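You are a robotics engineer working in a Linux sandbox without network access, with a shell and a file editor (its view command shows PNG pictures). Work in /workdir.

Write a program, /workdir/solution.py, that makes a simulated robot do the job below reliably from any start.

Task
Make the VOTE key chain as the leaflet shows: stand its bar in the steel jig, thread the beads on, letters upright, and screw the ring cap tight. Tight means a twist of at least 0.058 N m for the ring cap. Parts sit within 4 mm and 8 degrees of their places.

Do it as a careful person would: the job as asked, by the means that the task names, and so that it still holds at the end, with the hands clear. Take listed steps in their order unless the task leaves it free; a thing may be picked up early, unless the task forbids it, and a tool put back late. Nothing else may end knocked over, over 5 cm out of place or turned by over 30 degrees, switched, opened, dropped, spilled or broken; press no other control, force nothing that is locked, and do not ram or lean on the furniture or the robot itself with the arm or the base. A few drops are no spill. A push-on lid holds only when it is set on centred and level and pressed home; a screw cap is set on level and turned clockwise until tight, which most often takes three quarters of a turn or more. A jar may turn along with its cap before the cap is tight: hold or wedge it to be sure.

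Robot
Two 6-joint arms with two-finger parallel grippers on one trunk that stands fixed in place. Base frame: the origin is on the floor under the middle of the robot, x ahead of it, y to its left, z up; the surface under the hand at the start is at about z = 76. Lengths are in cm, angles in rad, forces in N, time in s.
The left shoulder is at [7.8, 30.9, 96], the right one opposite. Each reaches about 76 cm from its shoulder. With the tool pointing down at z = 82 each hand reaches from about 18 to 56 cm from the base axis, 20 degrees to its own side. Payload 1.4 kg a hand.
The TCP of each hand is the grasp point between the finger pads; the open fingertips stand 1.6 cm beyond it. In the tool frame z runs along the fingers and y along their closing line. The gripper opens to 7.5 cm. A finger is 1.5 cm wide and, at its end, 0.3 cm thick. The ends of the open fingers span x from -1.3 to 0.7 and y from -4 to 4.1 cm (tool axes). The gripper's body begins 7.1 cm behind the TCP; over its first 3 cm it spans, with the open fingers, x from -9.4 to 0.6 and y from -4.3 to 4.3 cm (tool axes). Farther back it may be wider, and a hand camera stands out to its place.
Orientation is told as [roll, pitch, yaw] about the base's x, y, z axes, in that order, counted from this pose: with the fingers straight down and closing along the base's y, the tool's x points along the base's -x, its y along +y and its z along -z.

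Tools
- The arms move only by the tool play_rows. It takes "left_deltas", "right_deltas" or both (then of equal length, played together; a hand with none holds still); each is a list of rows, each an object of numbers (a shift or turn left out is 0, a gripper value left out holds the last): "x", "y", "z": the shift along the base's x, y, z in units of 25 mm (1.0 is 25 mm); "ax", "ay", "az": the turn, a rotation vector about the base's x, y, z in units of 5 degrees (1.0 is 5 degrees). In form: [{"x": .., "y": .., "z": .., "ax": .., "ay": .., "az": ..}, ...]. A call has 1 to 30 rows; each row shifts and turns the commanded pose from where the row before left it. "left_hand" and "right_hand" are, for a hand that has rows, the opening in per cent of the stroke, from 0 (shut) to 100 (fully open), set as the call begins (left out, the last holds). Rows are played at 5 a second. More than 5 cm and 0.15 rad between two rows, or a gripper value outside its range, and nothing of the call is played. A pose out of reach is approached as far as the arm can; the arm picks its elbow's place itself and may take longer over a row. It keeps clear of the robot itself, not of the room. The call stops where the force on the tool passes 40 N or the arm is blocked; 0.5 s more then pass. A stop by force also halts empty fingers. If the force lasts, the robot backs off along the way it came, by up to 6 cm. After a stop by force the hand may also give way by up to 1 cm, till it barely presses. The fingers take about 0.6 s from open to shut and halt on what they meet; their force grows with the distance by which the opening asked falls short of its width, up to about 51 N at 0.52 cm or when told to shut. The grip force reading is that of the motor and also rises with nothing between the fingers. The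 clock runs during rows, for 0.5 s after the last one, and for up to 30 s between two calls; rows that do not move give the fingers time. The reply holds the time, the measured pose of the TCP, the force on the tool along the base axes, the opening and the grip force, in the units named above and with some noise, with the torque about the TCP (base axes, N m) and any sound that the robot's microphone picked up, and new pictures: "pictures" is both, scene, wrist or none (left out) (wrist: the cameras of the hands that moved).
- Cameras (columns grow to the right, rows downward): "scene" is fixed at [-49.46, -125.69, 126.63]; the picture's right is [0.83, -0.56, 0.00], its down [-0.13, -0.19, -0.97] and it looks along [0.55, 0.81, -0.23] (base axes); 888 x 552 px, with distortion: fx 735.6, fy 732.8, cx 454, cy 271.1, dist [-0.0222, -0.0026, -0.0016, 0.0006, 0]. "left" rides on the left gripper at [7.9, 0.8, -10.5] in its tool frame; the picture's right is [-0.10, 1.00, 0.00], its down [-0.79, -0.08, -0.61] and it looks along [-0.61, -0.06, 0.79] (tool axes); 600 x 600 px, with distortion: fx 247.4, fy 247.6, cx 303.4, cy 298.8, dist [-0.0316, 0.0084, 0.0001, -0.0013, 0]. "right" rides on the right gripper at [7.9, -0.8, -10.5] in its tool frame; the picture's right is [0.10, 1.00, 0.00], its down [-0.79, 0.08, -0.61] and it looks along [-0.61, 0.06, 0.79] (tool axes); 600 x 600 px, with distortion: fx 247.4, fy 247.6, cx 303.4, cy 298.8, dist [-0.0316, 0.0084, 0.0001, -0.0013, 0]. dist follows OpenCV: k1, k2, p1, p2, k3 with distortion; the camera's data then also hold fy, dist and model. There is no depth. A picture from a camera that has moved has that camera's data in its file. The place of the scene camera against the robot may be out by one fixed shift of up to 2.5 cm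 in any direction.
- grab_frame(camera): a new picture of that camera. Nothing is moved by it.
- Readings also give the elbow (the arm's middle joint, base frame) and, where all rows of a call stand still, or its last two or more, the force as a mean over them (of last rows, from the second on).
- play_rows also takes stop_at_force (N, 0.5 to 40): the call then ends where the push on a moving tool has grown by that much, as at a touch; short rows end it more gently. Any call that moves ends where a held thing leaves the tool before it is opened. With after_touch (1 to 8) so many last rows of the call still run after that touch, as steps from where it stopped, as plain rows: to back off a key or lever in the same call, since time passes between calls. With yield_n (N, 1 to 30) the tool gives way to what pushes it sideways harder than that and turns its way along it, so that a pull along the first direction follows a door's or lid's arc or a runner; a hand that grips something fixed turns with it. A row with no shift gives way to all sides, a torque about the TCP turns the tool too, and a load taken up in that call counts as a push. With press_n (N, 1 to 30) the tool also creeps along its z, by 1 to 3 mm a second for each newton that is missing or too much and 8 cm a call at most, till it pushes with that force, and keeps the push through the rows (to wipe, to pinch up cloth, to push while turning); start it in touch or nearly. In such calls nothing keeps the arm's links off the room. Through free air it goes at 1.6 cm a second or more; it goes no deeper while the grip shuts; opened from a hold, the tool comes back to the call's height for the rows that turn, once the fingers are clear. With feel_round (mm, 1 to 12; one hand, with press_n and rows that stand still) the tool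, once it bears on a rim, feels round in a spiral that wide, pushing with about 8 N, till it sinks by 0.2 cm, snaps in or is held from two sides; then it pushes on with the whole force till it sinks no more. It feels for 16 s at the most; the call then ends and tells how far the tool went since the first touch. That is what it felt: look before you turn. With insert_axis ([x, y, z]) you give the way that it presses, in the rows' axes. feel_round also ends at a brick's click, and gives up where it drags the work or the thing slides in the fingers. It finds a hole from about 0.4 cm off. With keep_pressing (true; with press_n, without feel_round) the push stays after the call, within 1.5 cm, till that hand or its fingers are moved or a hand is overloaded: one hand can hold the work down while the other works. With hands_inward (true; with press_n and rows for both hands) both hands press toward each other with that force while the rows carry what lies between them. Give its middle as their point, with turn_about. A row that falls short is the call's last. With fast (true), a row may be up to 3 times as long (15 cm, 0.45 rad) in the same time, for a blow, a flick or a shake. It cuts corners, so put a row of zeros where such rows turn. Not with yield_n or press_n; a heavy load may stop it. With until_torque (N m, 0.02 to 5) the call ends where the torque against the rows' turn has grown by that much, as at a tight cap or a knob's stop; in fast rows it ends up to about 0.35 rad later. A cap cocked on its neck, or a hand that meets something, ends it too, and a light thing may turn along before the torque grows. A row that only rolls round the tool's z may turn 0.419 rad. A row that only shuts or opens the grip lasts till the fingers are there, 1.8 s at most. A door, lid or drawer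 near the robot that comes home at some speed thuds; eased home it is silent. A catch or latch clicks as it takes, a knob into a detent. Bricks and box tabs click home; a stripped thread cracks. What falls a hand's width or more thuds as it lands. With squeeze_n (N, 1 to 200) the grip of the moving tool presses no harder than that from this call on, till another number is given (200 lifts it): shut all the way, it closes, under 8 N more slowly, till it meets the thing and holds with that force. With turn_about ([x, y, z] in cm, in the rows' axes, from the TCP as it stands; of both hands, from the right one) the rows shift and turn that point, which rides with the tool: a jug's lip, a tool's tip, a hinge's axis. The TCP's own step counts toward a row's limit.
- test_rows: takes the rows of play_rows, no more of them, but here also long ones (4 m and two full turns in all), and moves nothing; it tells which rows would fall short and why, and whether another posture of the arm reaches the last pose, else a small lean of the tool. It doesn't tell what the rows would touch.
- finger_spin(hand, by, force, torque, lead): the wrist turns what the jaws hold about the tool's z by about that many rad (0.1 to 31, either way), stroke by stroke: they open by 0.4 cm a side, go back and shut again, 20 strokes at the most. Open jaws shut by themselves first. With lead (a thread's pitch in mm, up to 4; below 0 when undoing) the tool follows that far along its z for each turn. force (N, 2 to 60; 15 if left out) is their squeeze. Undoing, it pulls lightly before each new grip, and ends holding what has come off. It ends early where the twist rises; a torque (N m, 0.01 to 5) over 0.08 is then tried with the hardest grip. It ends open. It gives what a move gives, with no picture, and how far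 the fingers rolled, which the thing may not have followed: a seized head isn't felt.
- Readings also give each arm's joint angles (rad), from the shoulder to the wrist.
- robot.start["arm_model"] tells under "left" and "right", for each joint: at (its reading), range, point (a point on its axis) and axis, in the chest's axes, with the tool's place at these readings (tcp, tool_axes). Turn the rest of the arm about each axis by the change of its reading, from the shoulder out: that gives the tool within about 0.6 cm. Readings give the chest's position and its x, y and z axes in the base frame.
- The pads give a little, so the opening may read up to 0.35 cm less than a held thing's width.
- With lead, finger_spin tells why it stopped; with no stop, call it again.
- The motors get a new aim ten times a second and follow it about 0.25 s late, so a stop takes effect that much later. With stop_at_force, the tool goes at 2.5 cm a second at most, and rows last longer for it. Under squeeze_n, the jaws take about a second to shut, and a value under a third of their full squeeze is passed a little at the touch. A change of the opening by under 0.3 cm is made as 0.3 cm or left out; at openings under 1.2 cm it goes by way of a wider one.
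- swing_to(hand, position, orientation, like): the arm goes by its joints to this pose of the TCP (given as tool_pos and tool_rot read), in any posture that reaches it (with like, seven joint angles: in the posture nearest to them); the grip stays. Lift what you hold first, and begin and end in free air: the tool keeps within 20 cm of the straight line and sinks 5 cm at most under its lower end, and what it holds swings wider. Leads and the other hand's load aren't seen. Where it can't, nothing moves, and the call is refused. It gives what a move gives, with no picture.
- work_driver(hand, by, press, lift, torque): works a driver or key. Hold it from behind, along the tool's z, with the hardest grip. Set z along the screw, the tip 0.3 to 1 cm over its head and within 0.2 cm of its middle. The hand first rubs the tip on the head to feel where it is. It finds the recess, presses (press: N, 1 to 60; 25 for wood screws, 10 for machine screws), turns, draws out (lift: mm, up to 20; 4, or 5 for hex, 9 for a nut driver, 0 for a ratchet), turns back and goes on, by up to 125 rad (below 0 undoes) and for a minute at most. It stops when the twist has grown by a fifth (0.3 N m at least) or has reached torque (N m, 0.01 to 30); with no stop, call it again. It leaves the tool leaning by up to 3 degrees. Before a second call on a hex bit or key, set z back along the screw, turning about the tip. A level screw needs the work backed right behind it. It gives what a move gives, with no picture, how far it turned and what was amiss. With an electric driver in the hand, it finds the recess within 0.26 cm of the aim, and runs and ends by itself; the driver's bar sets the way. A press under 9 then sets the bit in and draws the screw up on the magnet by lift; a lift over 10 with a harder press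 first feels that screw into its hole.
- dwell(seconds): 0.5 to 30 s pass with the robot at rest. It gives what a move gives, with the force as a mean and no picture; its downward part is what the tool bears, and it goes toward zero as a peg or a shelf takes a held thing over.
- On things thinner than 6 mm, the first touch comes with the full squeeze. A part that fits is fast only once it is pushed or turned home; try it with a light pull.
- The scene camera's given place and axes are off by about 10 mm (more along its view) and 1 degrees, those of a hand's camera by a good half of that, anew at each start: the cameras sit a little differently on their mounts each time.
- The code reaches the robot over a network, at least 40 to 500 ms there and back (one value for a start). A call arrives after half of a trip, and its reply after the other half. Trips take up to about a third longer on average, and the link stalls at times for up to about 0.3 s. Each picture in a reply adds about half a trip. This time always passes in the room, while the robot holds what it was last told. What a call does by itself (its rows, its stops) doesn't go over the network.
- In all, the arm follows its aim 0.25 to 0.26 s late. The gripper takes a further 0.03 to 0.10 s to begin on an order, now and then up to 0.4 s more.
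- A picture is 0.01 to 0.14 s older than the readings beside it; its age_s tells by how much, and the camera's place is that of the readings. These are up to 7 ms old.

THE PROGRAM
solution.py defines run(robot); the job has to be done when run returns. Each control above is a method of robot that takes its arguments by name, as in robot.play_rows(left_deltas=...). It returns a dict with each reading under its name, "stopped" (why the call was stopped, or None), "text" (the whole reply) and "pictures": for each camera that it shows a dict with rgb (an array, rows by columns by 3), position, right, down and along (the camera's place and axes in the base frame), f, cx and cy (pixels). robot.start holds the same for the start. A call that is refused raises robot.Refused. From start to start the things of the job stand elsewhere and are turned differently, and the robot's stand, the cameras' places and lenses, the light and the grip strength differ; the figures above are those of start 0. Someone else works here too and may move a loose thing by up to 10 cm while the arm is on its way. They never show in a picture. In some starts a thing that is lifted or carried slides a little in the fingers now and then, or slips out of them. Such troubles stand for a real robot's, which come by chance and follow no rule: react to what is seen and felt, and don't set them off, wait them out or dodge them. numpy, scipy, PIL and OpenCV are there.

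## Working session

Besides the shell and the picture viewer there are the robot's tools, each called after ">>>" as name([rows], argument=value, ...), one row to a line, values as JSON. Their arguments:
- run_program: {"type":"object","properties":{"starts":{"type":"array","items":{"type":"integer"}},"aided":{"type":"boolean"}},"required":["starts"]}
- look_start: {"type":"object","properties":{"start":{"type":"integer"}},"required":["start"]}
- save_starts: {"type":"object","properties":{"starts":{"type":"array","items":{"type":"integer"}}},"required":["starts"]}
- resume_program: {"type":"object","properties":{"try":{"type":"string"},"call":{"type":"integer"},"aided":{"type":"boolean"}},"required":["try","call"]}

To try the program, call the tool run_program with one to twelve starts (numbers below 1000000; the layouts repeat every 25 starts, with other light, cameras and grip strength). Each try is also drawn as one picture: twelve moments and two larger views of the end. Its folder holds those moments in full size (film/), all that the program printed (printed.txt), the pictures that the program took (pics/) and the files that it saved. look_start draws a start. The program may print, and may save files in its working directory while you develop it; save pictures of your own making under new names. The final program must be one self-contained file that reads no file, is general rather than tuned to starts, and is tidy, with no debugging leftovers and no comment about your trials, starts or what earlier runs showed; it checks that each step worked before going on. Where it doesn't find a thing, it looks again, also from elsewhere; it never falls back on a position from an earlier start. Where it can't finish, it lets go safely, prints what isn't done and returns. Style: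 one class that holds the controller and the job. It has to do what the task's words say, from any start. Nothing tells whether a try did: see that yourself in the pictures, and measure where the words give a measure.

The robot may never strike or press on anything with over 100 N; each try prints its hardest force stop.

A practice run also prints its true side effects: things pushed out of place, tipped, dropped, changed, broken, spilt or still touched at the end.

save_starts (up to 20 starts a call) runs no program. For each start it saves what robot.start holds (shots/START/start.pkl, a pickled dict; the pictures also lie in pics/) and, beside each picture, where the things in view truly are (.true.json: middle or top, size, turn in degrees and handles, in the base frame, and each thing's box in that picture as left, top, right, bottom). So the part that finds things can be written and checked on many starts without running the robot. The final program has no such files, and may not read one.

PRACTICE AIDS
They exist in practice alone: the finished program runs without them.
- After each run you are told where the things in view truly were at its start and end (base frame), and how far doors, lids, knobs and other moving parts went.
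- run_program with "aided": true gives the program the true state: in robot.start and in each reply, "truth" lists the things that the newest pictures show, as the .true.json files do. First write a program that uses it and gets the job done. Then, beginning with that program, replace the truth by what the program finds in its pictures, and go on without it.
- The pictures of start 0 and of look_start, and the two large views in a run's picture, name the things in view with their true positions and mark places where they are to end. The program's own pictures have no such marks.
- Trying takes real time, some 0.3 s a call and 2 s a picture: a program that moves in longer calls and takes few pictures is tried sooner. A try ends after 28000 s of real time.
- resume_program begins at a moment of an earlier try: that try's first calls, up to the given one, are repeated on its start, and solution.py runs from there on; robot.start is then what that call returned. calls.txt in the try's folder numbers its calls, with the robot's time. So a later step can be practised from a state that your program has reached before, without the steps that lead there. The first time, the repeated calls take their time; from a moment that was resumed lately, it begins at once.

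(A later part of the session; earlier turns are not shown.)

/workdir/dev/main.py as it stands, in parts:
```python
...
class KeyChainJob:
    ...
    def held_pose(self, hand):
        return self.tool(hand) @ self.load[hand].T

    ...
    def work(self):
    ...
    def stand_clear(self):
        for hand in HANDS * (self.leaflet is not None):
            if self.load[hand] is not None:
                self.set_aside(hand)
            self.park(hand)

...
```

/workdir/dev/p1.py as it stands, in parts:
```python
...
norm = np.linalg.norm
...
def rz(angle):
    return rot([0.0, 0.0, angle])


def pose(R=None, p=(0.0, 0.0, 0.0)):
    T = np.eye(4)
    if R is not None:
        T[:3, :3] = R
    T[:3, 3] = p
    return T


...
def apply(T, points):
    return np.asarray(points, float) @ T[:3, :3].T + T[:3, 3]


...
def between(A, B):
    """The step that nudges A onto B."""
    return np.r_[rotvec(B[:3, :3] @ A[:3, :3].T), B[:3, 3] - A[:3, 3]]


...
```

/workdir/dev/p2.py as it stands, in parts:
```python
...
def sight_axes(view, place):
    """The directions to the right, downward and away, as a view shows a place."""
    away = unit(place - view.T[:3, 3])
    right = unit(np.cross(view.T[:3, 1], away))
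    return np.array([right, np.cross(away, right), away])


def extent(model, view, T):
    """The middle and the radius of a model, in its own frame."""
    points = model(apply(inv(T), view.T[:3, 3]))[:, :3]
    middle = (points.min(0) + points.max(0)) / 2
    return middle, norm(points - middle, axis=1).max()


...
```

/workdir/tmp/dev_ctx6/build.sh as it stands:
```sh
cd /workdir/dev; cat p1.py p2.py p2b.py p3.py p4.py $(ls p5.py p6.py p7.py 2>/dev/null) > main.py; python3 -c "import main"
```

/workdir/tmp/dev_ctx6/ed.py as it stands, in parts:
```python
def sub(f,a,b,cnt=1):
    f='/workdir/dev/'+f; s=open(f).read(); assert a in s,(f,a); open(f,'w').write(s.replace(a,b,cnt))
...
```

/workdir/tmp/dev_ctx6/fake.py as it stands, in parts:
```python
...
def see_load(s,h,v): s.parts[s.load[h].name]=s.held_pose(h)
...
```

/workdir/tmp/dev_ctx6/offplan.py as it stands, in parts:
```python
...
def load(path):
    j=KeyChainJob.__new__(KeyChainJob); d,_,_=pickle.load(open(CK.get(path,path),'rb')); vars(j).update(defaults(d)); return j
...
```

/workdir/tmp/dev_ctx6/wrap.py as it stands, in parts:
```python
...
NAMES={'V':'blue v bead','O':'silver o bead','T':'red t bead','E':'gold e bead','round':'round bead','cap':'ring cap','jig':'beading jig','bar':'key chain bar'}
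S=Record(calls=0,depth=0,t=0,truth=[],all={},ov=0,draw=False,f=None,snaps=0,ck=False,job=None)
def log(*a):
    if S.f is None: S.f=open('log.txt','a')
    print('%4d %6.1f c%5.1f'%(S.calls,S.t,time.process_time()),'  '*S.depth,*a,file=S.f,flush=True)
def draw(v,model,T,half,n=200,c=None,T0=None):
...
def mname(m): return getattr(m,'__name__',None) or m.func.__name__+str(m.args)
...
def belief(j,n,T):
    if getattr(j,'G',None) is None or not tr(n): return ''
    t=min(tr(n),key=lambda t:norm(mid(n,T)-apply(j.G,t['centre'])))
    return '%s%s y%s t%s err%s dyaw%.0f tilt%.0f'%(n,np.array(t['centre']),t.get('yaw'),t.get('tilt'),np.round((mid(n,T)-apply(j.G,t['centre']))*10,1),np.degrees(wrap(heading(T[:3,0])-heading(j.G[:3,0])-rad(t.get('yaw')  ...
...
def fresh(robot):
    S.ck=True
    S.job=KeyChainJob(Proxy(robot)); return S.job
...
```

```bash
cd /workdir; cat dev/wrap.py dev/fake.py dev/fakeall.sh dev/lg.sh dev/ov.py dev/replay.py dev/ed.py; cat solution.py
```

```text
import os; os.environ['OMP_NUM_THREADS']='1'; os.environ['OPENBLAS_NUM_THREADS']='1'
import sys,time,pickle,traceback,glob; sys.path.insert(0,'/workdir/dev')
import main as M
from main import *
cv2.setNumThreads(1)
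np.set_printoptions(suppress=True,precision=2,linewidth=200)
K6=np.array([57.3]*3+[1]*3)
NAMES={'V':'blue v bead','O':'silver o bead','T':'red t bead','E':'gold e bead','round':'round bead','cap':'ring cap','jig':'beading jig','bar':'key chain bar'}
S=Record(calls=0,depth=0,t=0,truth=[],all={},ov=0,draw=False,f=None,snaps=0,ck=False,job=None)
def log(*a):
    if S.f is None: S.f=open('log.txt','a')
    print('%4d %6.1f c%5.1f'%(S.calls,S.t,time.process_time()),'  '*S.depth,*a,file=S.f,flush=True)
def draw(v,model,T,half,n=200,c=None,T0=None):
    c=T[:3,3] if c is None else c
    d=unit(c-v.T[:3,3]); r=unit(np.cross(d,UP)); dn=np.cross(d,r); g=np.linspace(-half,half,n)
    im=cv2.remap(v.rgb,project(v,c+g[None,:,None]*r+g[:,None,None]*dn).astype(np.float32),None,cv2.INTER_CUBIC)
    for TT,col in ((T0,(255,0,255)),(T,(0,255,0))):
      if model and TT is not None:
        rows=model(apply(inv(TT),v.T[:3,3])); L=(apply(TT,rows[:,:3])-v.T[:3,3])@np.array([r,dn,d]).T
        uv=(L[:,:2]/L[:,2:]*norm(c-v.T[:3,3])+half)/(2*half)*(n-1)
        for p in uv[::2 if col[0] else 1]:
            if abs(p).max()<3000: cv2.circle(im,tuple(np.int32(p*16)),10,col,-1,cv2.LINE_AA,4)
    return im
def mname(m): return getattr(m,'__name__',None) or m.func.__name__+str(m.args)
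_fit=M.fit
def fit_logged(model,views,T,*a,**k):
    R,s=_fit(model,views,T,*a,**k)
    if S.draw and sys._getframe(1).f_code.co_name not in('<listcomp>','<genexpr>','search','best_fit','find_jig'):
        p=model(apply(inv(R),views[0].T[:3,3]))[:,:3]; mid=(p.min(0)+p.max(0))/2; half=norm(p-mid,axis=1).max()+0.7
        S.ov+=1; ims=[draw(v,model,R,half,220,apply(R,mid),T) for v in views[:3]]
        im=np.ascontiguousarray(np.hstack(ims)); cv2.putText(im,'%d %.2f'%(S.ov,s),(3,14),0,0.5,(255,120,0),1,cv2.LINE_AA)
        cv2.imwrite('ov%03d.jpg'%S.ov,im[:,:,::-1],[cv2.IMWRITE_JPEG_QUALITY,92])
        log('fit ov%d'%S.ov,mname(model),''.join(v.hand[0] for v in views),'s=%.2f'%s,'turn',between(T,R)[:3]*57.3,'shift',apply(R,mid)-apply(T,mid))
    return R,s
M.fit=fit_logged
class Proxy:
    def __init__(s,robot): s.r=robot; s.start=robot.start; s.Refused=robot.Refused; s.note(robot.start)
    def note(s,r):
        S.t=r.get('time_s',S.t)
        if r.get('truth'):
            S.truth=[t for t in r['truth'] if 'centre' in t]
            for t in S.truth: S.all[t['name'],tuple(np.round(np.array(t['centre'][:2])/2))]=t
    def __getattr__(s,n):
        f=getattr(s.r,n)
        def g(**k):
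            r=f(**k); S.calls+=1; s.note(r)
            if n!='grab_frame':
                h='left' if 'left_deltas' in k and 'right_deltas' not in k else k.get('hand','right')
                if S.draw or r.get('stopped'): log('>',n[:4],h[0],len(k.get(h+'_deltas',[])),{a:(round(b,2) if isinstance(b,float) else b) for a,b in k.items() if 'deltas' not in a} or '','p',np.array(r[h+'_tool_pos']),'F',np.array(r[h+'_wrist_force']),'M',np.array(r[h+'_ft_torque']),'w',r[h+'_width'],r[h+'_finger_force'],r.get('stopped') or '',[l for l in r['text'].split('\n') if 'sound' in l or 'hear' in l] or '')
            elif S.draw: log('>snap',k['camera'])
            return r
        return g
def tr(name):
    return [t for t in S.truth if t['name']==NAMES[name.split()[-1]]]
def trs(*names): return ' | '.join('%s %s y%s t%s'%(n,np.array(t['centre']),t.get('yaw'),t.get('tilt')) for n in names for t in tr(n))
def brief(x):
    if isinstance(x,np.ndarray):
        if x.shape==(4,4): return '[%s z%s]'%(x[:3,3],x[:3,2])
        return str(x) if x.size<7 else 'arr'
    if isinstance(x,(list,tuple)): return '(%s)'%','.join(map(brief,x)) if len(x)<4 else 'list%d'%len(x)
    if isinstance(x,Record): return '{%s}'%' '.join('%s=%s'%(k,brief(v)) for k,v in vars(x).items() if k in('hand','key','grasp','to','final','opening','name','cost'))
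    if isinstance(x,set): return "set"
    if isinstance(x,float): return '%.2f'%x
    return mname(x) if callable(x) else str(x)
QUIET={'eye','joints','tool_at','tool','joints_to_read','slack','width','play','joint_path','line_path','obstacles','is_held','room','other_balls','effort','holds_at','held_pose','carrying','snap','slide','tiles','travel','route','viewpoint','anchored','settle','grip','spots','try_travel','move','shift_views','backward','lower','inspect','balls','holds','bar_tip','tried','run','work'}
def wrapm(n,f):
    def g(self,*a,**k):
        log(n,*map(brief,a)); S.depth+=1
        if n=='survey': S.draw=False
        try: r=f(self,*a,**k)
        except Exception as e:
            if S.depth==1: log('!!',repr(e),'@','>'.join(x.name for x in traceback.extract_tb(e.__traceback__) if x.name!='g')); S.draw=True
            raise
        finally: S.depth-=1
        if r is not None and r is not True: log(' =',n,brief(r))
        if n in('see_load','confirm') and S.truth:
            nm=self.load[a[0]].name if n=='see_load' else a[0]
            log('   truth',belief(self,nm,self.parts[nm]),'|',belief(self,'bar',self.parts['bar']) if self.mounted else '')
        if n=='survey':
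            r0=compare(self); S.draw=True
        if n in('survey','thread','stand_bar','set_cap') and S.ck: save(self,n+str(len(self.mounted))+'_%d'%S.calls)
        if n in('thread','stand_bar','set_cap','screw_cap','square_up') and S.truth: log('   TRUTH',' | '.join(belief(self,m,self.parts[m]) for m in ['jig']+self.mounted))
        return r
    return g
for n,f in list(vars(KeyChainJob).items()):
    if callable(f) and not n.startswith('_') and n not in QUIET: setattr(KeyChainJob,n,wrapm(n,f))
def gauge(j):
    tb=[t for k,t in S.all.items() if k[0]=='bead board']
    if not tb: return None
    tb=tb[0]; dy=wrap(heading(j.board[:3,0])-rad(tb['yaw']),np.pi)
    return pose(rz(dy),j.board[:3,3]*[1,1,0])@pose(p=-np.array(tb['centre'])*[1,1,0])
def mid(n,T): return apply(T,{'bar':(0,0,6.4),'cap':(0,0,2.15),'jig':(0,0,-1.1)}.get(n,(0,0,0)))
def belief(j,n,T):
    if getattr(j,'G',None) is None or not tr(n): return ''
    t=min(tr(n),key=lambda t:norm(mid(n,T)-apply(j.G,t['centre'])))
    return '%s%s y%s t%s err%s dyaw%.0f tilt%.0f'%(n,np.array(t['centre']),t.get('yaw'),t.get('tilt'),np.round((mid(n,T)-apply(j.G,t['centre']))*10,1),np.degrees(wrap(heading(T[:3,0])-heading(j.G[:3,0])-rad(t.get('yaw') or 0),np.pi/2)),np.degrees(np.arccos(min(1,T[2,2]))))
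_snap=KeyChainJob.snap
def snap(self,hand):
    v=_snap(self,hand)
    if S.draw:
        d=dict(vars(v)); d['rgb']=cv2.imencode('.png',v.rgb,[cv2.IMWRITE_PNG_COMPRESSION,1])[1]; d['clear']=cv2.imencode('.png',v.clear)[1]
        pickle.dump(dict(view=d,truth=S.truth,G=getattr(self,'G',None),parts=self.parts,load=self.load,tools={h:self.tool(h) for h in HANDS},widths={h:self.width(h) for h in HANDS},mounted=self.mounted),open('v%04d.pkl'%S.calls,'wb'))
    return v
KeyChainJob.snap=snap
def save(j,tag):
    d={k:v for k,v in vars(j).items() if k not in('robot','views','pairs','high')}
    d['reply']={k:v for k,v in d['reply'].items() if k!='pictures'}
    pickle.dump((d,S.calls,S.ov),open('ck_%s.pkl'%tag,'wb')); log('CHECKPOINT',tag,'call',S.calls)
def defaults(d):
    d.setdefault('mounted',[]); d.setdefault('lead',{h:np.zeros(3) for h in HANDS}); d.setdefault('calibrated',True)
    return dict(dict(bias={h:np.zeros(3) for h in HANDS},placed=len(d['mounted']),turned=0.0,tight=False,attempt=None,setbacks=collections.Counter(),random=np.random.default_rng(0)),**d)
def restore(robot,path):
    j=KeyChainJob.__new__(KeyChainJob); d,S.calls,ov=pickle.load(open(path,'rb')); vars(j).update(defaults(d)); j.views=[]; j.pairs=[]; j.high=[]
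    j.robot=Proxy(robot); S.job=j; S.ck=S.draw=True
    if 'right_tool_pos' in robot.start: j.reply=robot.start
    return j
def fresh(robot):
    S.ck=True
    S.job=KeyChainJob(Proxy(robot)); return S.job
def compare(j):
    tb=[t for k,t in S.all.items() if k[0]=='bead board']
    if not tb: return
    tb=tb[0]; dy=wrap(heading(j.board[:3,0])-rad(tb['yaw']),np.pi)
    G=pose(rz(dy),j.board[:3,3]*[1,1,0])@pose(p=-np.array(tb['centre'])*[1,1,0]); out=[]
    for n,T in j.parts.items():
        c=apply(T,{'bar':(0,0,6.4),'cap':(0,0,2.15),'jig':(0,0,-1.1)}.get(n,(0,0,0)))
        e=min((c-apply(G,t['centre']) for k,t in S.all.items() if k[0]==NAMES[n.split()[-1]]),key=norm,default=np.full(3,9.))
        out.append('%s %s'%(n,np.round(e*10).astype(int)))
    j.G=G; log('ERR mm',' '.join(out)); return ' '.join(out)
def guarded(f):
    def run(robot):
        try: f(robot)
        except Exception: log(traceback.format_exc()); print(traceback.format_exc()[-400:])
        print('calls',S.calls,'t %.0f cpu %.0f'%(S.t,time.process_time()))
    return run
# kinematic dry run of the whole job (no pictures): fake.py LAYOUT.. [-v] [-m SEED moves the jig]
from offplan import *
import wrap as W, copy
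V='-v' in sys.argv
class Fake:
    class Refused(Exception): pass
    def __init__(s,j): s.j=j; s.T={h:reading_pose(j.reply,h) for h in HANDS}; s.w={h:j.width(h) for h in HANDS}; s.calls=s.rows=0; s.minslack=9; s.turn=0; s.gap=9
    def play_rows(s,**k):
        s.calls+=1; stopped=None; j=s.j
        n=max(len(k.get(h+'_deltas',[])) for h in HANDS); s.rows+=n
        for h in HANDS:
            for r in k.get(h+'_deltas',[]):
                st=np.array([r[a] for a in('ax','ay','az','x','y','z')])*np.repeat([rad(5),2.5],3)
                assert norm(st[:3])<=0.15 and norm(st[3:])<=5,('row',st)
                if 'until_torque' in k:
                    if s.turn>=rad(1400): stopped='torque'; break
                    s.turn-=st[2]
                s.T[h]=nudged(s.T[h],st); q=joints_for(s.T[h],h)
                sl=-1 if q is None else min((q-JOINT_LOW).min(),(JOINT_HIGH-q).min()); s.minslack=min(s.minslack,sl)
            if h+'_hand' in k:
                s.w[h]=k[h+'_hand']*STROKE/100
                if s.w[h]==0: s.w[h]=s.next_width-0.05
        r={'stopped':stopped}
        for h in HANDS:
            r[h+'_tool_pos']=s.T[h][:3,3]; r[h+'_tool_rot']=Rotation.from_matrix(s.T[h][:3,:3]@DOWN).as_euler('xyz'); r[h+'_width']=s.w[h]
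        return r
J=KeyChainJob; OUT=[]
J.snap=lambda s,h:Record(T=s.tool(h)@s.eye(h),hand=h)
J.confirm=lambda s,n,v:None
J.sight_load=lambda s,h,m,w:None
def see_load(s,h,v): s.parts[s.load[h].name]=s.held_pose(h)
J.see_load=see_load
def find_again(s,n):
    if len(s.inspect(s.parts[n][:3,3],3))<3: OUT.append('fewviews')
J.find_again=find_again
def check_seated(s,n,v): s.mounted.append(n); return True
J.check_seated=check_seated
_th=J.take_hold
def th(s,n,h,o):
    s.robot.next_width=o.width
    if o.key[0][:4]!='ring' or n not in s.mounted: OUT.append('%s:%s%s%s'%(n.replace(' round','R'),h[0],'' if not V else ' %s %s'%(o.key[0],pit(s.parts[n]@o.T)),'' if not o.cost else '(c%.1f)'%o.cost))
    else: OUT.append('|' if o.key[0]=='ring flat' else '/')
    return _th(s,n,h,o)
J.take_hold=th
_po=J.post_observer
def po(s,h,t,w):
    r=_po(s,h,t,w); l=s.load[h]
    d=(w[2]@l.T)[2,3]-l.seat[2,3]
    OUT.append('[p%.0f%s%s%s]'%(np.degrees(np.arctan2(-w[2][2,0],-w[2][2,2])),' drop%.1f'%d if d>0.3 else '','' if r else ' NOOBS',' '+pit(w[2]) if V else '')); return r
J.post_observer=po
_wd=J.withdraw
def wd(s,h,length=4.0):
    a=s.tool(h); _wd(s,h,length); b=s.tool(h)
    g=min(s.room(h,shifted(a,(b-a)[:3,3]*f),s.width(h),s.obstacles()) for f in np.linspace(0,1,17))
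    if g<-0.02: OUT.append('WD%.2f'%g)
J.withdraw=wd
def dry(j):
    del OUT[:]; j.robot=f=Fake(j); j.command=dict(f.T); j.survey=lambda:None; t=time.time()
    try: j.work(); j.stand_clear(); res='ok'
    except RuntimeError as e:
        res='FAIL %s'%e
        if V: res+=" @"+">".join(f.name for f in traceback.extract_tb(e.__traceback__) if f.name not in("g","dry"))
    return '%s %s calls%d rows%d slack%.2f %.0fs'%(res,' '.join(OUT).replace('| ','|').replace('/ ','/'),f.calls,f.rows,f.minslack,time.time()-t)
if __name__=='__main__':
    for a in sys.argv[1:]:
        if a[0]=='-': continue
        j=load(int(a))
        if a=='21': j.parts['O']=pose(p=[55.7,3.0,77.65])
        print(a,dry(j),flush=True)
cd /workdir/dev; (../py fake.py $(seq 0 2 24) "$@" > ../tmp/f0.txt 2>&1 & ../py fake.py $(seq 1 2 23) "$@" > ../tmp/f1.txt 2>&1; wait); sort -n ../tmp/f0.txt ../tmp/f1.txt
# lg.sh RUN : outline of a log
grep -v 'snap\|misplacement\|see_load\|> play\|fit ov\|sight_load\|withdraw\|CHECKP\|let_go\|confirm\|post_obs\|park\|take_hold\|leave\|identify\|look_for\|take_in\|map_bench\|scan\|close_views\| plan \|fetch\|check_seated' /workdir/runs/$1/log.txt | sed 's/ c *[0-9.]*  */ /; s/| bar\[.*//; s/ z\[[^]]*\]//g; s/opening=//; s/  */ /g' | cut -c1-${2:-150}
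import sys,glob,cv2,numpy as np
# ov.py RUN a b [RUN a b ...] -> tmp/a.jpg
ims=[]; A=sys.argv[1:]
for k in range(0,len(A),3):
    for i in range(int(A[k+1]),int(A[k+2])+1):
        f='/workdir/runs/%s/ov%03d.jpg'%(A[k],i); im=cv2.imread(f) if glob.glob(f) else None
        if im is not None: ims+=[im[:,x:x+220] for x in range(0,im.shape[1],220)]
cols=min(6,len(ims))
while len(ims)%cols: ims.append(np.zeros_like(ims[0]))
cv2.imwrite('/workdir/tmp/a.jpg',np.vstack([np.hstack(ims[i:i+cols]) for i in range(0,len(ims),cols)]),[cv2.IMWRITE_JPEG_QUALITY,90])
# rebuilds a run's first survey from its pictures (cached in tmp/map_RUN.pkl) and loads its dumped views
from offplan import *
import json,wrap as W
def pic(run,name):
    f='/workdir/runs/%s/pics/%s'%(run,name); d=json.load(open(f+'.json')); d['rgb']=cv2.imread(f+'.png')[:,:,::-1].copy(); return d
def rebuild(run):
    c='/workdir/tmp/map_%s.pkl'%run
    if os.path.exists(c):
        j=KeyChainJob.__new__(KeyChainJob); vars(j).update(pickle.load(open(c,'rb'))); return j
    ck=glob.glob('/workdir/runs/%s/ck_survey0_*.pkl'%run)[0]; j=load(ck); n=int(ck.split('_')[-1][:-4]); old=j.board; G=j.G
    views=[]
    for f in sorted(glob.glob('/workdir/runs/%s/pics/*.json'%run)):
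        name=os.path.basename(f)[:-5]; k,h=name.split('_')[:2]
        if 0<int(k)<=n+1 and h in HANDS:
            p=pic(run,name); q=joints_for(camera_pose(p)@inv(j.mount[h]),h)
            views.append(Record(hand=h,rgb=p['rgb'],lens=j.lens[h],q=q,mount=j.mount[h],T=j.tool_at(h,q)@j.eye(h),clear=hand_mask(j.lens[h],j.eye(h),7.5,j.size)))
    j.high,j.views,j.pairs=views[:14],[],[]
    j.take_in(views,(4,3,2,1.5,1,0.7,0.5,0.5))
    D=old@inv(j.board); j.level=D@j.level; j.shift_views(D); j.board=old
    pickle.dump(vars(j),open(c,'wb')); return j
def dumps(run):
    for f in sorted(glob.glob('/workdir/runs/%s/v0*.pkl'%run)):
        d=pickle.load(open(f,'rb')); v=Record(**d['view']); v.rgb=cv2.imdecode(v.rgb,1); v.clear=cv2.imdecode(v.clear,0); d['view']=v; d['call']=int(f[-8:-4]); yield Record(**d)
def truth_of(d,name,T):
    ts=[t for t in d.truth if t['name']==NAMES[name.split()[-1]]]
    return min(ts,key=lambda t:norm(mid(name,T)-apply(d.G,t['centre'])),default=None)
def sub(f,a,b,cnt=1):
    f='/workdir/dev/'+f; s=open(f).read(); assert a in s,(f,a); open(f,'w').write(s.replace(a,b,cnt))
def cut(f,a,b,new):
    f='/workdir/dev/'+f; s=open(f).read(); i=s.index(a); k=s.index(b,i) if b else len(s); open(f,'w').write(s[:i]+new+s[k:])
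import sys; sys.path.insert(0,'/workdir/dev')
from wrap import *
@guarded
def run(robot):
    fresh(robot).run()
```

```bash
cd /workdir; cat dev/offplan.py; cat > /tmp/e1.py <<'EOF'
from ed import *
sub('fake.py',"J.confirm=lambda s,n,v:None","J.confirm=lambda s,n,h:None")
sub('fake.py',"def see_load(s,h,v):","def see_load(s,h):")
sub('wrap.py',"attempt=None,","attempt=(None,None),")
sub('wrap.py',"QUIET={","QUIET={'outlook','whim','snap',")
sub('wrap.py',"M.fit=fit_logged\n",'''M.fit=fit_logged
_track=M.track
def track_logged(model,view,T,shifts,*a,**k):
    R,s=_track(model,view,T,shifts,*a,**k)
    if S.draw:
        mid,half=extent(model,view,R); S.ov+=1
        im=np.ascontiguousarray(draw(view,model,R,half+0.7,220,apply(R,mid),T)); cv2.putText(im,'%d %.2f'%(S.ov,s),(3,14),0,0.5,(255,120,0),1,cv2.LINE_AA)
        cv2.imwrite('ov%03d.jpg'%S.ov,im[:,:,::-1],[cv2.IMWRITE_JPEG_QUALITY,92])
        d=apply(R,mid)-apply(T,mid)
        log('fit ov%d'%S.ov,mname(model)[:22],view.hand[0],'s=%.2f'%s,'turn %.1f'%(norm(between(T,R)[:3])*57.3),'shift',d*10,'rda',sight_axes(view,apply(T,mid))@d*10)
    return R,s
M.track=track_logged
''')
sub('wrap.py',"if n in('see_load','confirm') and S.truth:\n            nm=self.load[a[0]].name if n=='see_load' else a[0]\n            log('   truth',belief(self,nm,self.parts[nm]),","if n in('see_load','confirm','sight_load') and S.truth:\n            nm=self.load[a[0]].name if n!='confirm' else a[0]\n            log('   truth',belief(self,nm,self.held_pose(a[0]) if n!='confirm' else self.parts[nm]),")
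sub('wrap.py',"    G=pose(rz(dy),j.board[:3,3]*[1,1,0])@pose(p=-np.array(tb['centre'])*[1,1,0]); out=[]\n",'''    G=pose(rz(dy),j.board[:3,3]*[1,1,0])@pose(p=-np.array(tb['centre'])*[1,1,0]); out=[]
    A,B=[],[]
    for n,T in j.parts.items():
        t=min((t['centre'] for k,t in S.all.items() if k[0]==NAMES[n.split()[-1]]),key=lambda c:norm(mid(n,T)-apply(G,c)),default=None)
        if t is not None and n!='cap' and norm(mid(n,T)-apply(G,t))<0.8: A+=[t]*(1+2*(n=='jig')); B+=[mid(n,T)]*(1+2*(n=='jig'))
    if len(A)>4:
        A,B=np.array(A)*[1,1,0],np.array(B)*[1,1,0]; a,b=A-A.mean(0),B-B.mean(0)
        R=rz(np.arctan2(np.cross(a,b)[:,2].sum(),(a*b).sum())); G=pose(R,B.mean(0)-R@A.mean(0))
''')
EOF
./py /tmp/e1.py; bash dev/build.sh; time bash dev/fakeall.sh
```

```text
from wrap import *
import wrap
wrap.log=lambda *a:None
CK={s:'/workdir/runs/%s_start%d/ck_survey.pkl'%('011' if s in(0,1,2,7) else '008' if s==4 else '012' if s in (5,6,8,9,10,11,12,13,14) else '013',s) for s in range(25)}
def load(path):
    j=KeyChainJob.__new__(KeyChainJob); d,_,_=pickle.load(open(CK.get(path,path),'rb')); vars(j).update(defaults(d)); return j
def pit(T): return 'yaw%.0f pitch%.0f roll%.0f'%(np.degrees(heading(np.cross(T[:3,1],UP))),np.degrees(np.arctan2(-T[2,0],-T[2,2])),np.degrees(np.arcsin(T[2,1])))
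def mount_all(j):
    bar=j.parts['bar']=j.parts['jig']@pose(p=-SOCKET_DEPTH*UP); z=FOOT[2]; j.mounted=['bar']
    for n in BEADS:
        h=CUBE if n in LETTERS else BALL_HALF; j.parts[n]=bar@pose(p=(z+h)*UP); z+=2*h; j.mounted.append(n)
def chain(j,name,goals,**how):
    out=[]
    for k in range(5):
        t=time.time()
        try: s=j.plan(name,goals,**how)
        except RuntimeError as e: out.append('FAIL'); break
        out.append('%s %s c%.1f %s -> %s %s (%.1fs)'%(s.hand[0],s.grasp.key,s.grasp.cost,pit(j.parts[name]@s.grasp.T),s.to[:2,3].round(0),pit(s.to@s.grasp.T),time.time()-t))
        j.parts[name]=s.to
        if s.final: break
    return out
0 ok bar:r [p23] firstR:r [p45] E:r [p38] T:r [p30] O:r [p30] V:r [p23] lastR:r [p30] cap:r(c0.5) WD-0.07 cap:l [p90] WD-0.02 //////// calls192 rows1802 slack0.20 49s
1 ok bar:r [p30] firstR:r [p53] E:r [p45] T:r [p53] O:r [p52] V:r [p38] lastR:r [p38] cap:l [p90] ||//||//||/ calls194 rows1808 slack0.05 28s
2 ok bar:r [p30] firstR:r [p38 drop1.8] E:r [p38] T:r T:r [p22] O:r [p45] V:r [p30] lastR:r(c0.5) [p30] cap:l(c0.5) [p98] WD-0.10 /|/|/|/|/|/|/|/| calls240 rows1991 slack0.10 31s
3 ok bar:r [p37] firstR:r [p45] E:r(c0.8) [p45] T:r [p75] O:l O:r [p22] V:r [p30] lastR:l(c0.5) lastR:r [p68] cap:l WD-0.12 cap:l [p82] /|/|/|/|/|/|/|/| calls268 rows2142 slack0.07 43s
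4 ok bar:r [p30] firstR:r [p53] E:r [p38] T:r [p45] O:r [p45] V:r(c0.8) [p45] lastR:r [p23] cap:r [p90] ///////// calls185 rows1840 slack0.03 33s
5 ok bar:r [p30] firstR:r [p53] E:l E:r [p38] T:r(c0.5) [p38] O:r O:r [p15] V:r [p30] lastR:r [p30] cap:r [p90] WD-0.02 //////// calls206 rows1884 slack0.03 34s
6 ok bar:r [p23] firstR:r [p45] E:r E:r [p53] T:r [p23] O:r(c0.8) [p23] V:r [p38] lastR:r [p15] cap:l cap:l [p82] //////// calls207 rows1996 slack0.12 33s
7 ok bar:r [p30] firstR:r [p45] E:r [p38] T:l T:r [p60] O:r [p45] V:r(c1.5) [p68] lastR:r [p38] cap:r [p30] |||||||| calls193 rows1806 slack0.05 32s
8 ok bar:r [p30] firstR:r [p45] E:r [p38] T:l T:r [p30] O:l O:r [p68] V:r [p30] lastR:r [p60] cap:l WD-0.10 cap:l [p90] WD-0.02 ///////// calls227 rows2113 slack0.04 35s
9 ok bar:r [p30] firstR:r [p53] E:r [p38] T:r [p30] O:l O:r [p23] V:r [p30] lastR:r [p30] cap:l WD-0.12 cap:l [p90] //////// calls206 rows1912 slack0.10 36s
10 ok bar:r [p30] firstR:r [p52] E:r [p38] T:r T:r [p22] O:l O:r [p23] V:l(c0.8) V:r [p22] lastR:r [p52] cap:l WD-0.10 cap:l [p90] ||||||||| calls239 rows2144 slack0.04 37s
11 ok bar:r [p30] firstR:r [p45] E:r [p38] T:l(c0.8) T:r [p30] O:r(c0.8) [p38] V:r(c0.8) [p22] lastR:r [p15] cap:l(c0.5) [p90] WD-0.03 //////// calls191 rows1709 slack0.09 32s
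12 ok bar:r [p30] firstR:r [p52] E:r E:r [p68] T:r [p38] O:r [p38] V:r [p15] lastR:r [p30] cap:r WD-0.11 cap:r [p90] WD-0.02 |||||||| calls206 rows1977 slack0.05 32s
13 ok bar:r [p38] firstR:r [p53] E:r [p38] T:r(c1.5) [p38] O:l O:r [p60] V:r [p45] lastR:r(c0.5) [p60] cap:l WD-0.10 cap:l [p90] /WD-0.12 /WD-0.12 /WD-0.12 /WD-0.12 /WD-0.12 /WD-0.12 /WD-0.12 // calls213 rows1940 slack0.06 28s
14 ok bar:r [p38] firstR:r [p45] E:r [p45] T:l T:r [p23] O:r [p68] V:r [p38] lastR:r [p38] cap:r [p82] ///////// calls197 rows1803 slack0.06 32s
15 ok bar:r [p30] firstR:r [p45] E:r [p38] T:r(c1.5) [p45] O:r [p45] V:r [p15] lastR:r [p30] cap:r [p82] /WD-0.12 /WD-0.12 /WD-0.12 /WD-0.12 /WD-0.12 /WD-0.12 /WD-0.12 / calls179 rows1764 slack0.05 24s
16 ok bar:r [p30] firstR:r [p45] E:r [p38] T:r [p38] O:r [p38] V:r [p45] lastR:r [p45] cap:l WD-0.09 cap:l [p90] WD-0.02 //////// calls190 rows1754 slack0.03 28s
17 ok bar:r [p30] firstR:r [p45] E:r [p38] T:r [p45] O:l O:r [p23] V:r [p30] lastR:r [p23] cap:r [p90] /|/|/|/|/|/|/|/| calls239 rows2094 slack0.04 29s
18 ok bar:r [p38] firstR:r [p45] E:r [p38] T:r [p45] O:r [p38] V:r [p53] lastR:r [p38] cap:r WD-0.12 cap:r [p90] WD-0.02 /|/|/|/|/|/|/|/| calls239 rows1967 slack0.07 28s
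19 ok bar:r [p30] firstR:r [p45] E:r [p38] T:r(c0.8) [p23] O:r [p38] V:r [p30] lastR:r [p38] cap:l [p82] //////// calls176 rows1725 slack0.20 26s
20 ok bar:r [p30] firstR:r [p45] E:r [p38] T:r(c1.5) [p23] O:r [p68] V:r [p30] lastR:r [p15] cap:l [p82] ||||||||| calls185 rows1856 slack0.06 26s
21 ok bar:r [p30] firstR:r [p45] E:r [p38] T:r [p45] O:r [p38] V:l V:r [p38] lastR:r [p23] cap:r WD-0.11 cap:r [p90] WD-0.02 /||//||//|| calls223 rows2164 slack0.03 32s
22 ok bar:r [p30] firstR:r [p45] E:r [p38] T:r [p38] O:l(c0.5) O:r [p68] V:r [p30] lastR:r lastR:r [p68] cap:r(c0.5) [p90] //////// calls205 rows2017 slack0.03 32s
23 ok bar:r [p38] firstR:r [p45] E:r [p45] T:r [p68] O:l O:r [p30] V:r [p45] lastR:l lastR:r [p30] cap:l(c0.5) [p82] |/|/|/|/|/|/|/|/ calls254 rows2110 slack0.02 31s
24 ok bar:r [p30] firstR:r [p45] E:r [p38] T:r(c0.5) [p38] O:l O:r [p30] V:r(c0.8) [p23] lastR:r [p38] cap:r cap:r [p82] /|/|/|/|/|/|/|/| calls256 rows2129 slack0.04 35s
real	7m13.143s
user	13m19.857s
sys	0m4.086s
```

```bash
cd /workdir; cat > solution.py <<'EOF'
import sys; sys.path.insert(0,'/workdir/dev')
from wrap import *
@guarded
def run(robot):
    j=fresh(robot); j.work(); j.stand_clear()
EOF
```

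```text
(no output)
```

>>> run_program(starts=[1,5,19,20], aided=true)

```text
start 1: the program ran to its end; ended at 202 s after 124 calls; force stops 0; side effects: kc bead r0 is still touched; picture: runs/020_start1/film.png
truly, at the start (base frame, cm): beading jig middle [44.3, -6.7, 77.1], turned -171.0 degrees; key chain bar middle [48.6, 1.2, 83.2], turned -90.0 degrees; round bead middle [45.4, 0.8, 77.5], turned -91.0 degrees; gold e bead middle [50.5, 5.5, 77.6], turned -29.0 degrees; red t bead middle [43.4, 20.8, 77.6], turned -85.0 degrees; silver o bead middle [48.6, 20.8, 77.6], turned -76.0 degrees; blue v bead middle [43.8, 11.4, 77.6], turned -171.0 degrees; round bead middle [46.5, 7.8, 77.5], turned 144.0 degrees; ring cap middle [39.5, 13.2, 76.7], turned 147.0 degrees; bead board middle [46.0, 11.0, 77.0], turned -90.0 degrees; key chain leaflet middle [60.6, -0.8, 90.5], turned -89.0 degrees; stir stick middle [48.4, 63.2, 76.1], turned -94.0 degrees; stir stick middle [51.6, 64.0, 76.1], turned -89.0 degrees; stir stick middle [54.8, 63.2, 76.1], turned -92.0 degrees; stir stick middle [58.0, 64.0, 76.1], turned -87.0 degrees
truly, at the end (base frame, cm): beading jig middle [44.3, -6.7, 77.1], turned -171.0 degrees; key chain bar middle [44.3, -6.7, 83.2], turned -81.0 degrees; round bead middle [44.5, -6.7, 92.1], turned -46.0 degrees; gold e bead middle [50.5, 5.6, 77.6], turned -29.0 degrees; red t bead middle [43.4, 20.9, 77.6], turned -85.0 degrees; silver o bead middle [48.6, 20.9, 77.6], turned -76.0 degrees; blue v bead middle [43.8, 11.5, 77.6], turned -171.0 degrees; round bead middle [46.5, 7.9, 77.5], turned 144.0 degrees; ring cap middle [39.5, 13.2, 76.7], turned 148.0 degrees; key chain leaflet middle [60.6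, -0.8, 90.5], turned -89.0 degrees; bead board middle [46.0, 11.1, 77.0], turned -90.0 degrees; letter mould right edge middle [74.4, 3.2, 76.5], turned to 0.0 degrees (shut 0.0, open 80.0); letter mould middle [74.5, 10.0, 76.5], turned -90.0 degrees; letter mould left edge middle [74.3, 16.6, 76.5], turned to 0.0 degrees (shut 0.0, open 80.0); kitchen scale tare button middle [65.9, 31.5, 77.9], slid to -0.0 (shut 0.0, open 0.2); block mould middle [78.0, -28.5, 77.3], turned -86.0 degrees
truly, parts that move: kitchen scale tare button slides from 0 (shut) to 2 (open) mm: -0 at the start, -0 to -0 on the way, -0 at the end; charm mould right edge turns from 0 (shut) to 80 (open) degrees: -0 at the start, -0 to -0 on the way, -0 at the end; letter mould left edge turns from 0 (shut) to 80 (open) degrees: 0 at the start, 0 to 0 on the way, 0 at the end; letter mould right edge turns from 0 (shut) to 80 (open) degrees: 0 at the start, 0 to 0 on the way, 0 at the end
v/main.py", line 1747, in thread
    watched = self.feed(hand, pose(end[:3, :3], apply(bar, mouth * UP)), end, self.bar_tip(), 1.1, 0.6, 0.12)
  File "/workdir/dev/wrap.py", line 81, in g
    try: r=f(self,*a,**k)
           ~^^^^^^^^^^^^^
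  File "/workdir/dev/main.py", line 1695, in feed
    raise RuntimeError("the %s won't go into place" % name)
RuntimeError: the first round won't go into place

calls 124 t 202 cpu 47

start 5: the program ran to its end; ended at 523 s after 335 calls; force stops 0; side effects: none; picture: runs/020_start5/film.png
truly, at the start (base frame, cm): beading jig middle [44.6, -14.7, 77.1], turned 44.0 degrees; key chain bar middle [48.6, -3.8, 83.2], turned -90.0 degrees; round bead middle [39.8, 7.1, 76.7], turned -3.0 degrees; gold e bead middle [51.9, 19.7, 76.8], turned 32.0 degrees; red t bead middle [41.3, 20.0, 76.8], turned -120.0 degrees; silver o bead middle [38.9, 1.9, 76.8], turned -83.0 degrees; blue v bead middle [44.2, 0.4, 77.6], turned 160.0 degrees; round bead middle [45.3, -5.9, 77.5], turned 163.0 degrees; ring cap middle [41.2, -6.7, 76.7], turned 79.0 degrees; bead board middle [46.0, 6.0, 77.0], turned -90.0 degrees; key chain leaflet middle [61.0, -5.0, 90.5], turned -90.0 degrees; kitchen scale tare button middle [65.9, 26.5, 77.9], slid to -0.0 (shut 0.0, open 0.2)
truly, at the end (base frame, cm): beading jig middle [44.7, -14.8, 77.1], turned 47.0 degrees; key chain bar middle [44.7, -14.8, 83.2], turned -133.0 degrees; round bead middle [44.7, -14.9, 88.1], turned 30.0 degrees; gold e bead middle [44.6, -14.8, 81.4], turned 45.0 degrees; red t bead middle [44.6, -14.9, 83.1], turned -134.0 degrees; silver o bead middle [44.7, -14.8, 84.8], turned 50.0 degrees; blue v bead middle [44.7, -14.9, 86.5], turned 132.0 degrees; round bead middle [44.6, -14.8, 79.9], turned -134.0 degrees; ring cap middle [41.4, -10.5, 76.5], turned -125.0 degrees; bead board middle [46.1, 5.8, 77.0], turned -90.0 degrees; key chain leaflet middle [61.0, -5.0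, 90.5], turned -90.0 degrees; letter mould right edge middle [74.4, -1.8, 76.5], turned to 0.0 degrees (shut 0.0, open 80.0); letter mould middle [74.5, 5.0, 76.5], turned -90.0 degrees; charm mould middle [74.5, -18.0, 76.4], turned -90.0 degrees; letter mould left edge middle [74.3, 11.6, 76.5], turned to 0.0 degrees (shut 0.0, open 80.0); charm mould right edge middle [74.5, -24.3, 76.2], turned to -0.0 degrees (shut 0.0, open 80.0)
truly, parts that move: kitchen scale tare button slides from 0 (shut) to 2 (open) mm: -0 at the start, -0 to -0 on the way, -0 at the end; charm mould right edge turns from 0 (shut) to 80 (open) degrees: -0 at the start, -0 to -0 on the way, -0 at the end; letter mould left edge turns from 0 (shut) to 80 (open) degrees: 0 at the start, 0 to 0 on the way, 0 at the end; letter mould right edge turns from 0 (shut) to 80 (open) degrees: 0 at the start, 0 to 0 on the way, 0 at the end
)
           ~^^^^^^^^^^^^^
  File "/workdir/dev/main.py", line 1594, in pick
    self.confirm(name, hand)
    ~~~~~~~~~~~~^^^^^^^^^^^^
  File "/workdir/dev/wrap.py", line 81, in g
    try: r=f(self,*a,**k)
           ~^^^^^^^^^^^^^
  File "/workdir/dev/main.py", line 1456, in confirm
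    raise RuntimeError("the %s is no longer where it was" % name)
RuntimeError: the cap is no longer where it was

calls 335 t 523 cpu 71

start 19: the program ran to its end; ended at 221 s after 102 calls; force stops 0; side effects: kc board is still touched; picture: runs/020_start19/film.png
truly, at the start (base frame, cm): beading jig middle [42.5, -15.0, 77.1], turned -90.0 degrees; key chain bar middle [43.6, -3.8, 83.2], turned -90.0 degrees; round bead middle [35.9, 19.9, 76.7], turned 126.0 degrees; gold e bead middle [43.6, 3.0, 77.6], turned -102.0 degrees; red t bead middle [34.6, 13.7, 76.8], turned -32.0 degrees; silver o bead middle [42.1, 19.5, 76.8], turned -90.0 degrees; blue v bead middle [38.4, 9.4, 77.6], turned -96.0 degrees; round bead middle [45.0, 10.8, 77.5], turned 75.0 degrees; ring cap middle [36.5, 3.4, 77.1], turned 90.0 degrees; bead board middle [41.0, 6.0, 77.0], turned -90.0 degrees; key chain leaflet middle [55.1, -6.1, 90.5], turned -90.0 degrees; kitchen scale tare button middle [60.9, 26.5, 77.9], slid to -0.0 (shut 0.0, open 0.2); charm mould middle [69.5, -18.0, 76.4], turned -90.0 degrees
truly, at the end (base frame, cm): beading jig middle [42.5, -15.0, 77.1], turned -90.0 degrees; key chain bar middle [42.5, -15.0, 83.2], turned -90.0 degrees; round bead middle [35.9, 19.9, 76.7], turned 126.0 degrees; gold e bead middle [43.6, 3.0, 77.6], turned -102.0 degrees; red t bead middle [34.6, 13.7, 76.8], turned -32.0 degrees; silver o bead middle [42.1, 19.5, 76.8], turned -90.0 degrees; blue v bead middle [38.4, 9.4, 77.6], turned -96.0 degrees; ring cap middle [36.5, 3.4, 77.1], turned 90.0 degrees; bead board middle [41.0, 6.0, 77.0], turned -90.0 degrees; key chain leaflet middle [55.1, -6.1, 90.5], turned -90.0 degrees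; kitchen scale tare button middle [60.9, 26.5, 77.9], slid to -0.0 (shut 0.0, open 0.2); kitchen scale middle [69.5, 32.0, 76.9], turned -90.0 degrees; stir stick middle [53.0, 59.0, 76.1], turned -87.0 degrees; round flag charm middle [72.2, -13.8, 76.5], turned -90.0 degrees; charm mould middle [69.5, -18.0, 76.4], turned -90.0 degrees; mixing cup middle [65.0, 50.0, 80.3], turned -90.0 degrees
truly, parts that move: kitchen scale tare button slides from 0 (shut) to 2 (open) mm: -0 at the start, -0 to -0 on the way, -0 at the end; charm mould right edge turns from 0 (shut) to 80 (open) degrees: -0 at the start, -0 to -0 on the way, -0 at the end; letter mould left edge turns from 0 (shut) to 80 (open) degrees: 0 at the start, 0 to 0 on the way, 0 at the end
~^^^^^^^^^^^^^
  File "/workdir/dev/main.py", line 1582, in take_hold
    self.confirm(name, hand)
    ~~~~~~~~~~~~^^^^^^^^^^^^
  File "/workdir/dev/wrap.py", line 81, in g
    try: r=f(self,*a,**k)
           ~^^^^^^^^^^^^^
  File "/workdir/dev/main.py", line 1456, in confirm
    raise RuntimeError("the %s is no longer where it was" % name)
RuntimeError: the first round is no longer where it was

calls 102 t 220 cpu 42

start 20: the program ran to its end; ended at 211 s after 122 calls; force stops 0; side effects: none; picture: runs/020_start20/film.png
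truly, at the start (base frame, cm): beading jig middle [48.0, -23.3, 77.1], turned 52.0 degrees; key chain bar middle [48.6, -8.8, 83.2], turned -90.0 degrees; round bead middle [45.0, -6.9, 77.5], turned -97.0 degrees; gold e bead middle [52.5, 14.4, 76.8], turned 24.0 degrees; red t bead middle [40.6, 14.7, 76.8], turned -56.0 degrees; silver o bead middle [38.6, -6.0, 76.8], turned -106.0 degrees; blue v bead middle [39.7, 10.4, 76.8], turned -2.0 degrees; round bead middle [43.4, -2.0, 77.5], turned -90.0 degrees; ring cap middle [39.4, -0.4, 76.8], turned -74.0 degrees; key chain leaflet middle [61.0, -10.0, 90.5], turned -90.0 degrees; stir stick middle [48.4, 53.2, 76.1], turned -94.0 degrees; bead board middle [46.0, 1.0, 77.0], turned -90.0 degrees; stir stick middle [51.6, 54.0, 76.1], turned -89.0 degrees; stir stick middle [54.8, 53.2, 76.1], turned -92.0 degrees; stir stick middle [58.0, 54.0, 76.1], turned -87.0 degrees
truly, at the end (base frame, cm): beading jig middle [48.0, -23.3, 77.1], turned 52.0 degrees; key chain bar middle [48.0, -23.3, 83.2], turned -128.0 degrees; round bead middle [48.0, -23.4, 79.9], turned -55.0 degrees; gold e bead middle [52.5, 14.4, 76.8], turned 24.0 degrees; red t bead middle [40.6, 14.7, 76.8], turned -56.0 degrees; silver o bead middle [38.6, -6.0, 76.8], turned -106.0 degrees; blue v bead middle [39.7, 10.4, 76.8], turned -2.0 degrees; round bead middle [43.4, -2.0, 77.5], turned -90.0 degrees; ring cap middle [39.3, -0.4, 76.8], turned -74.0 degrees; bead board middle [46.0, 1.0, 77.0], turned -90.0 degrees; kitchen scale tare button middle [65.9, 21.5, 77.9], slid to -0.0 (shut 0.0, open 0.2); key chain leaflet middle [61.0, -10.0, 90.5], turned -90.0 degrees; kitchen scale middle [74.5, 27.0, 76.9], turned -90.0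 degrees; stir stick middle [48.4, 53.2, 76.1], turned -94.0 degrees; stir stick middle [51.6, 54.0, 76.1], turned -89.0 degrees; stir stick middle [54.8, 53.2, 76.1], turned -92.0 degrees
truly, parts that move: kitchen scale tare button slides from 0 (shut) to 2 (open) mm: -0 at the start, -0 to -0 on the way, -0 at the end; charm mould right edge turns from 0 (shut) to 80 (open) degrees: -0 at the start, -0 to -0 on the way, -0 at the end; letter mould left edge turns from 0 (shut) to 80 (open) degrees: 0 at the start, 0 to 0 on the way, 0 at the end
*k)
           ~^^^^^^^^^^^^^
  File "/workdir/dev/main.py", line 1594, in pick
    self.confirm(name, hand)
    ~~~~~~~~~~~~^^^^^^^^^^^^
  File "/workdir/dev/wrap.py", line 81, in g
    try: r=f(self,*a,**k)
           ~^^^^^^^^^^^^^
  File "/workdir/dev/main.py", line 1456, in confirm
    raise RuntimeError("the %s is no longer where it was" % name)
RuntimeError: the E is no longer where it was

calls 122 t 211 cpu 46
```

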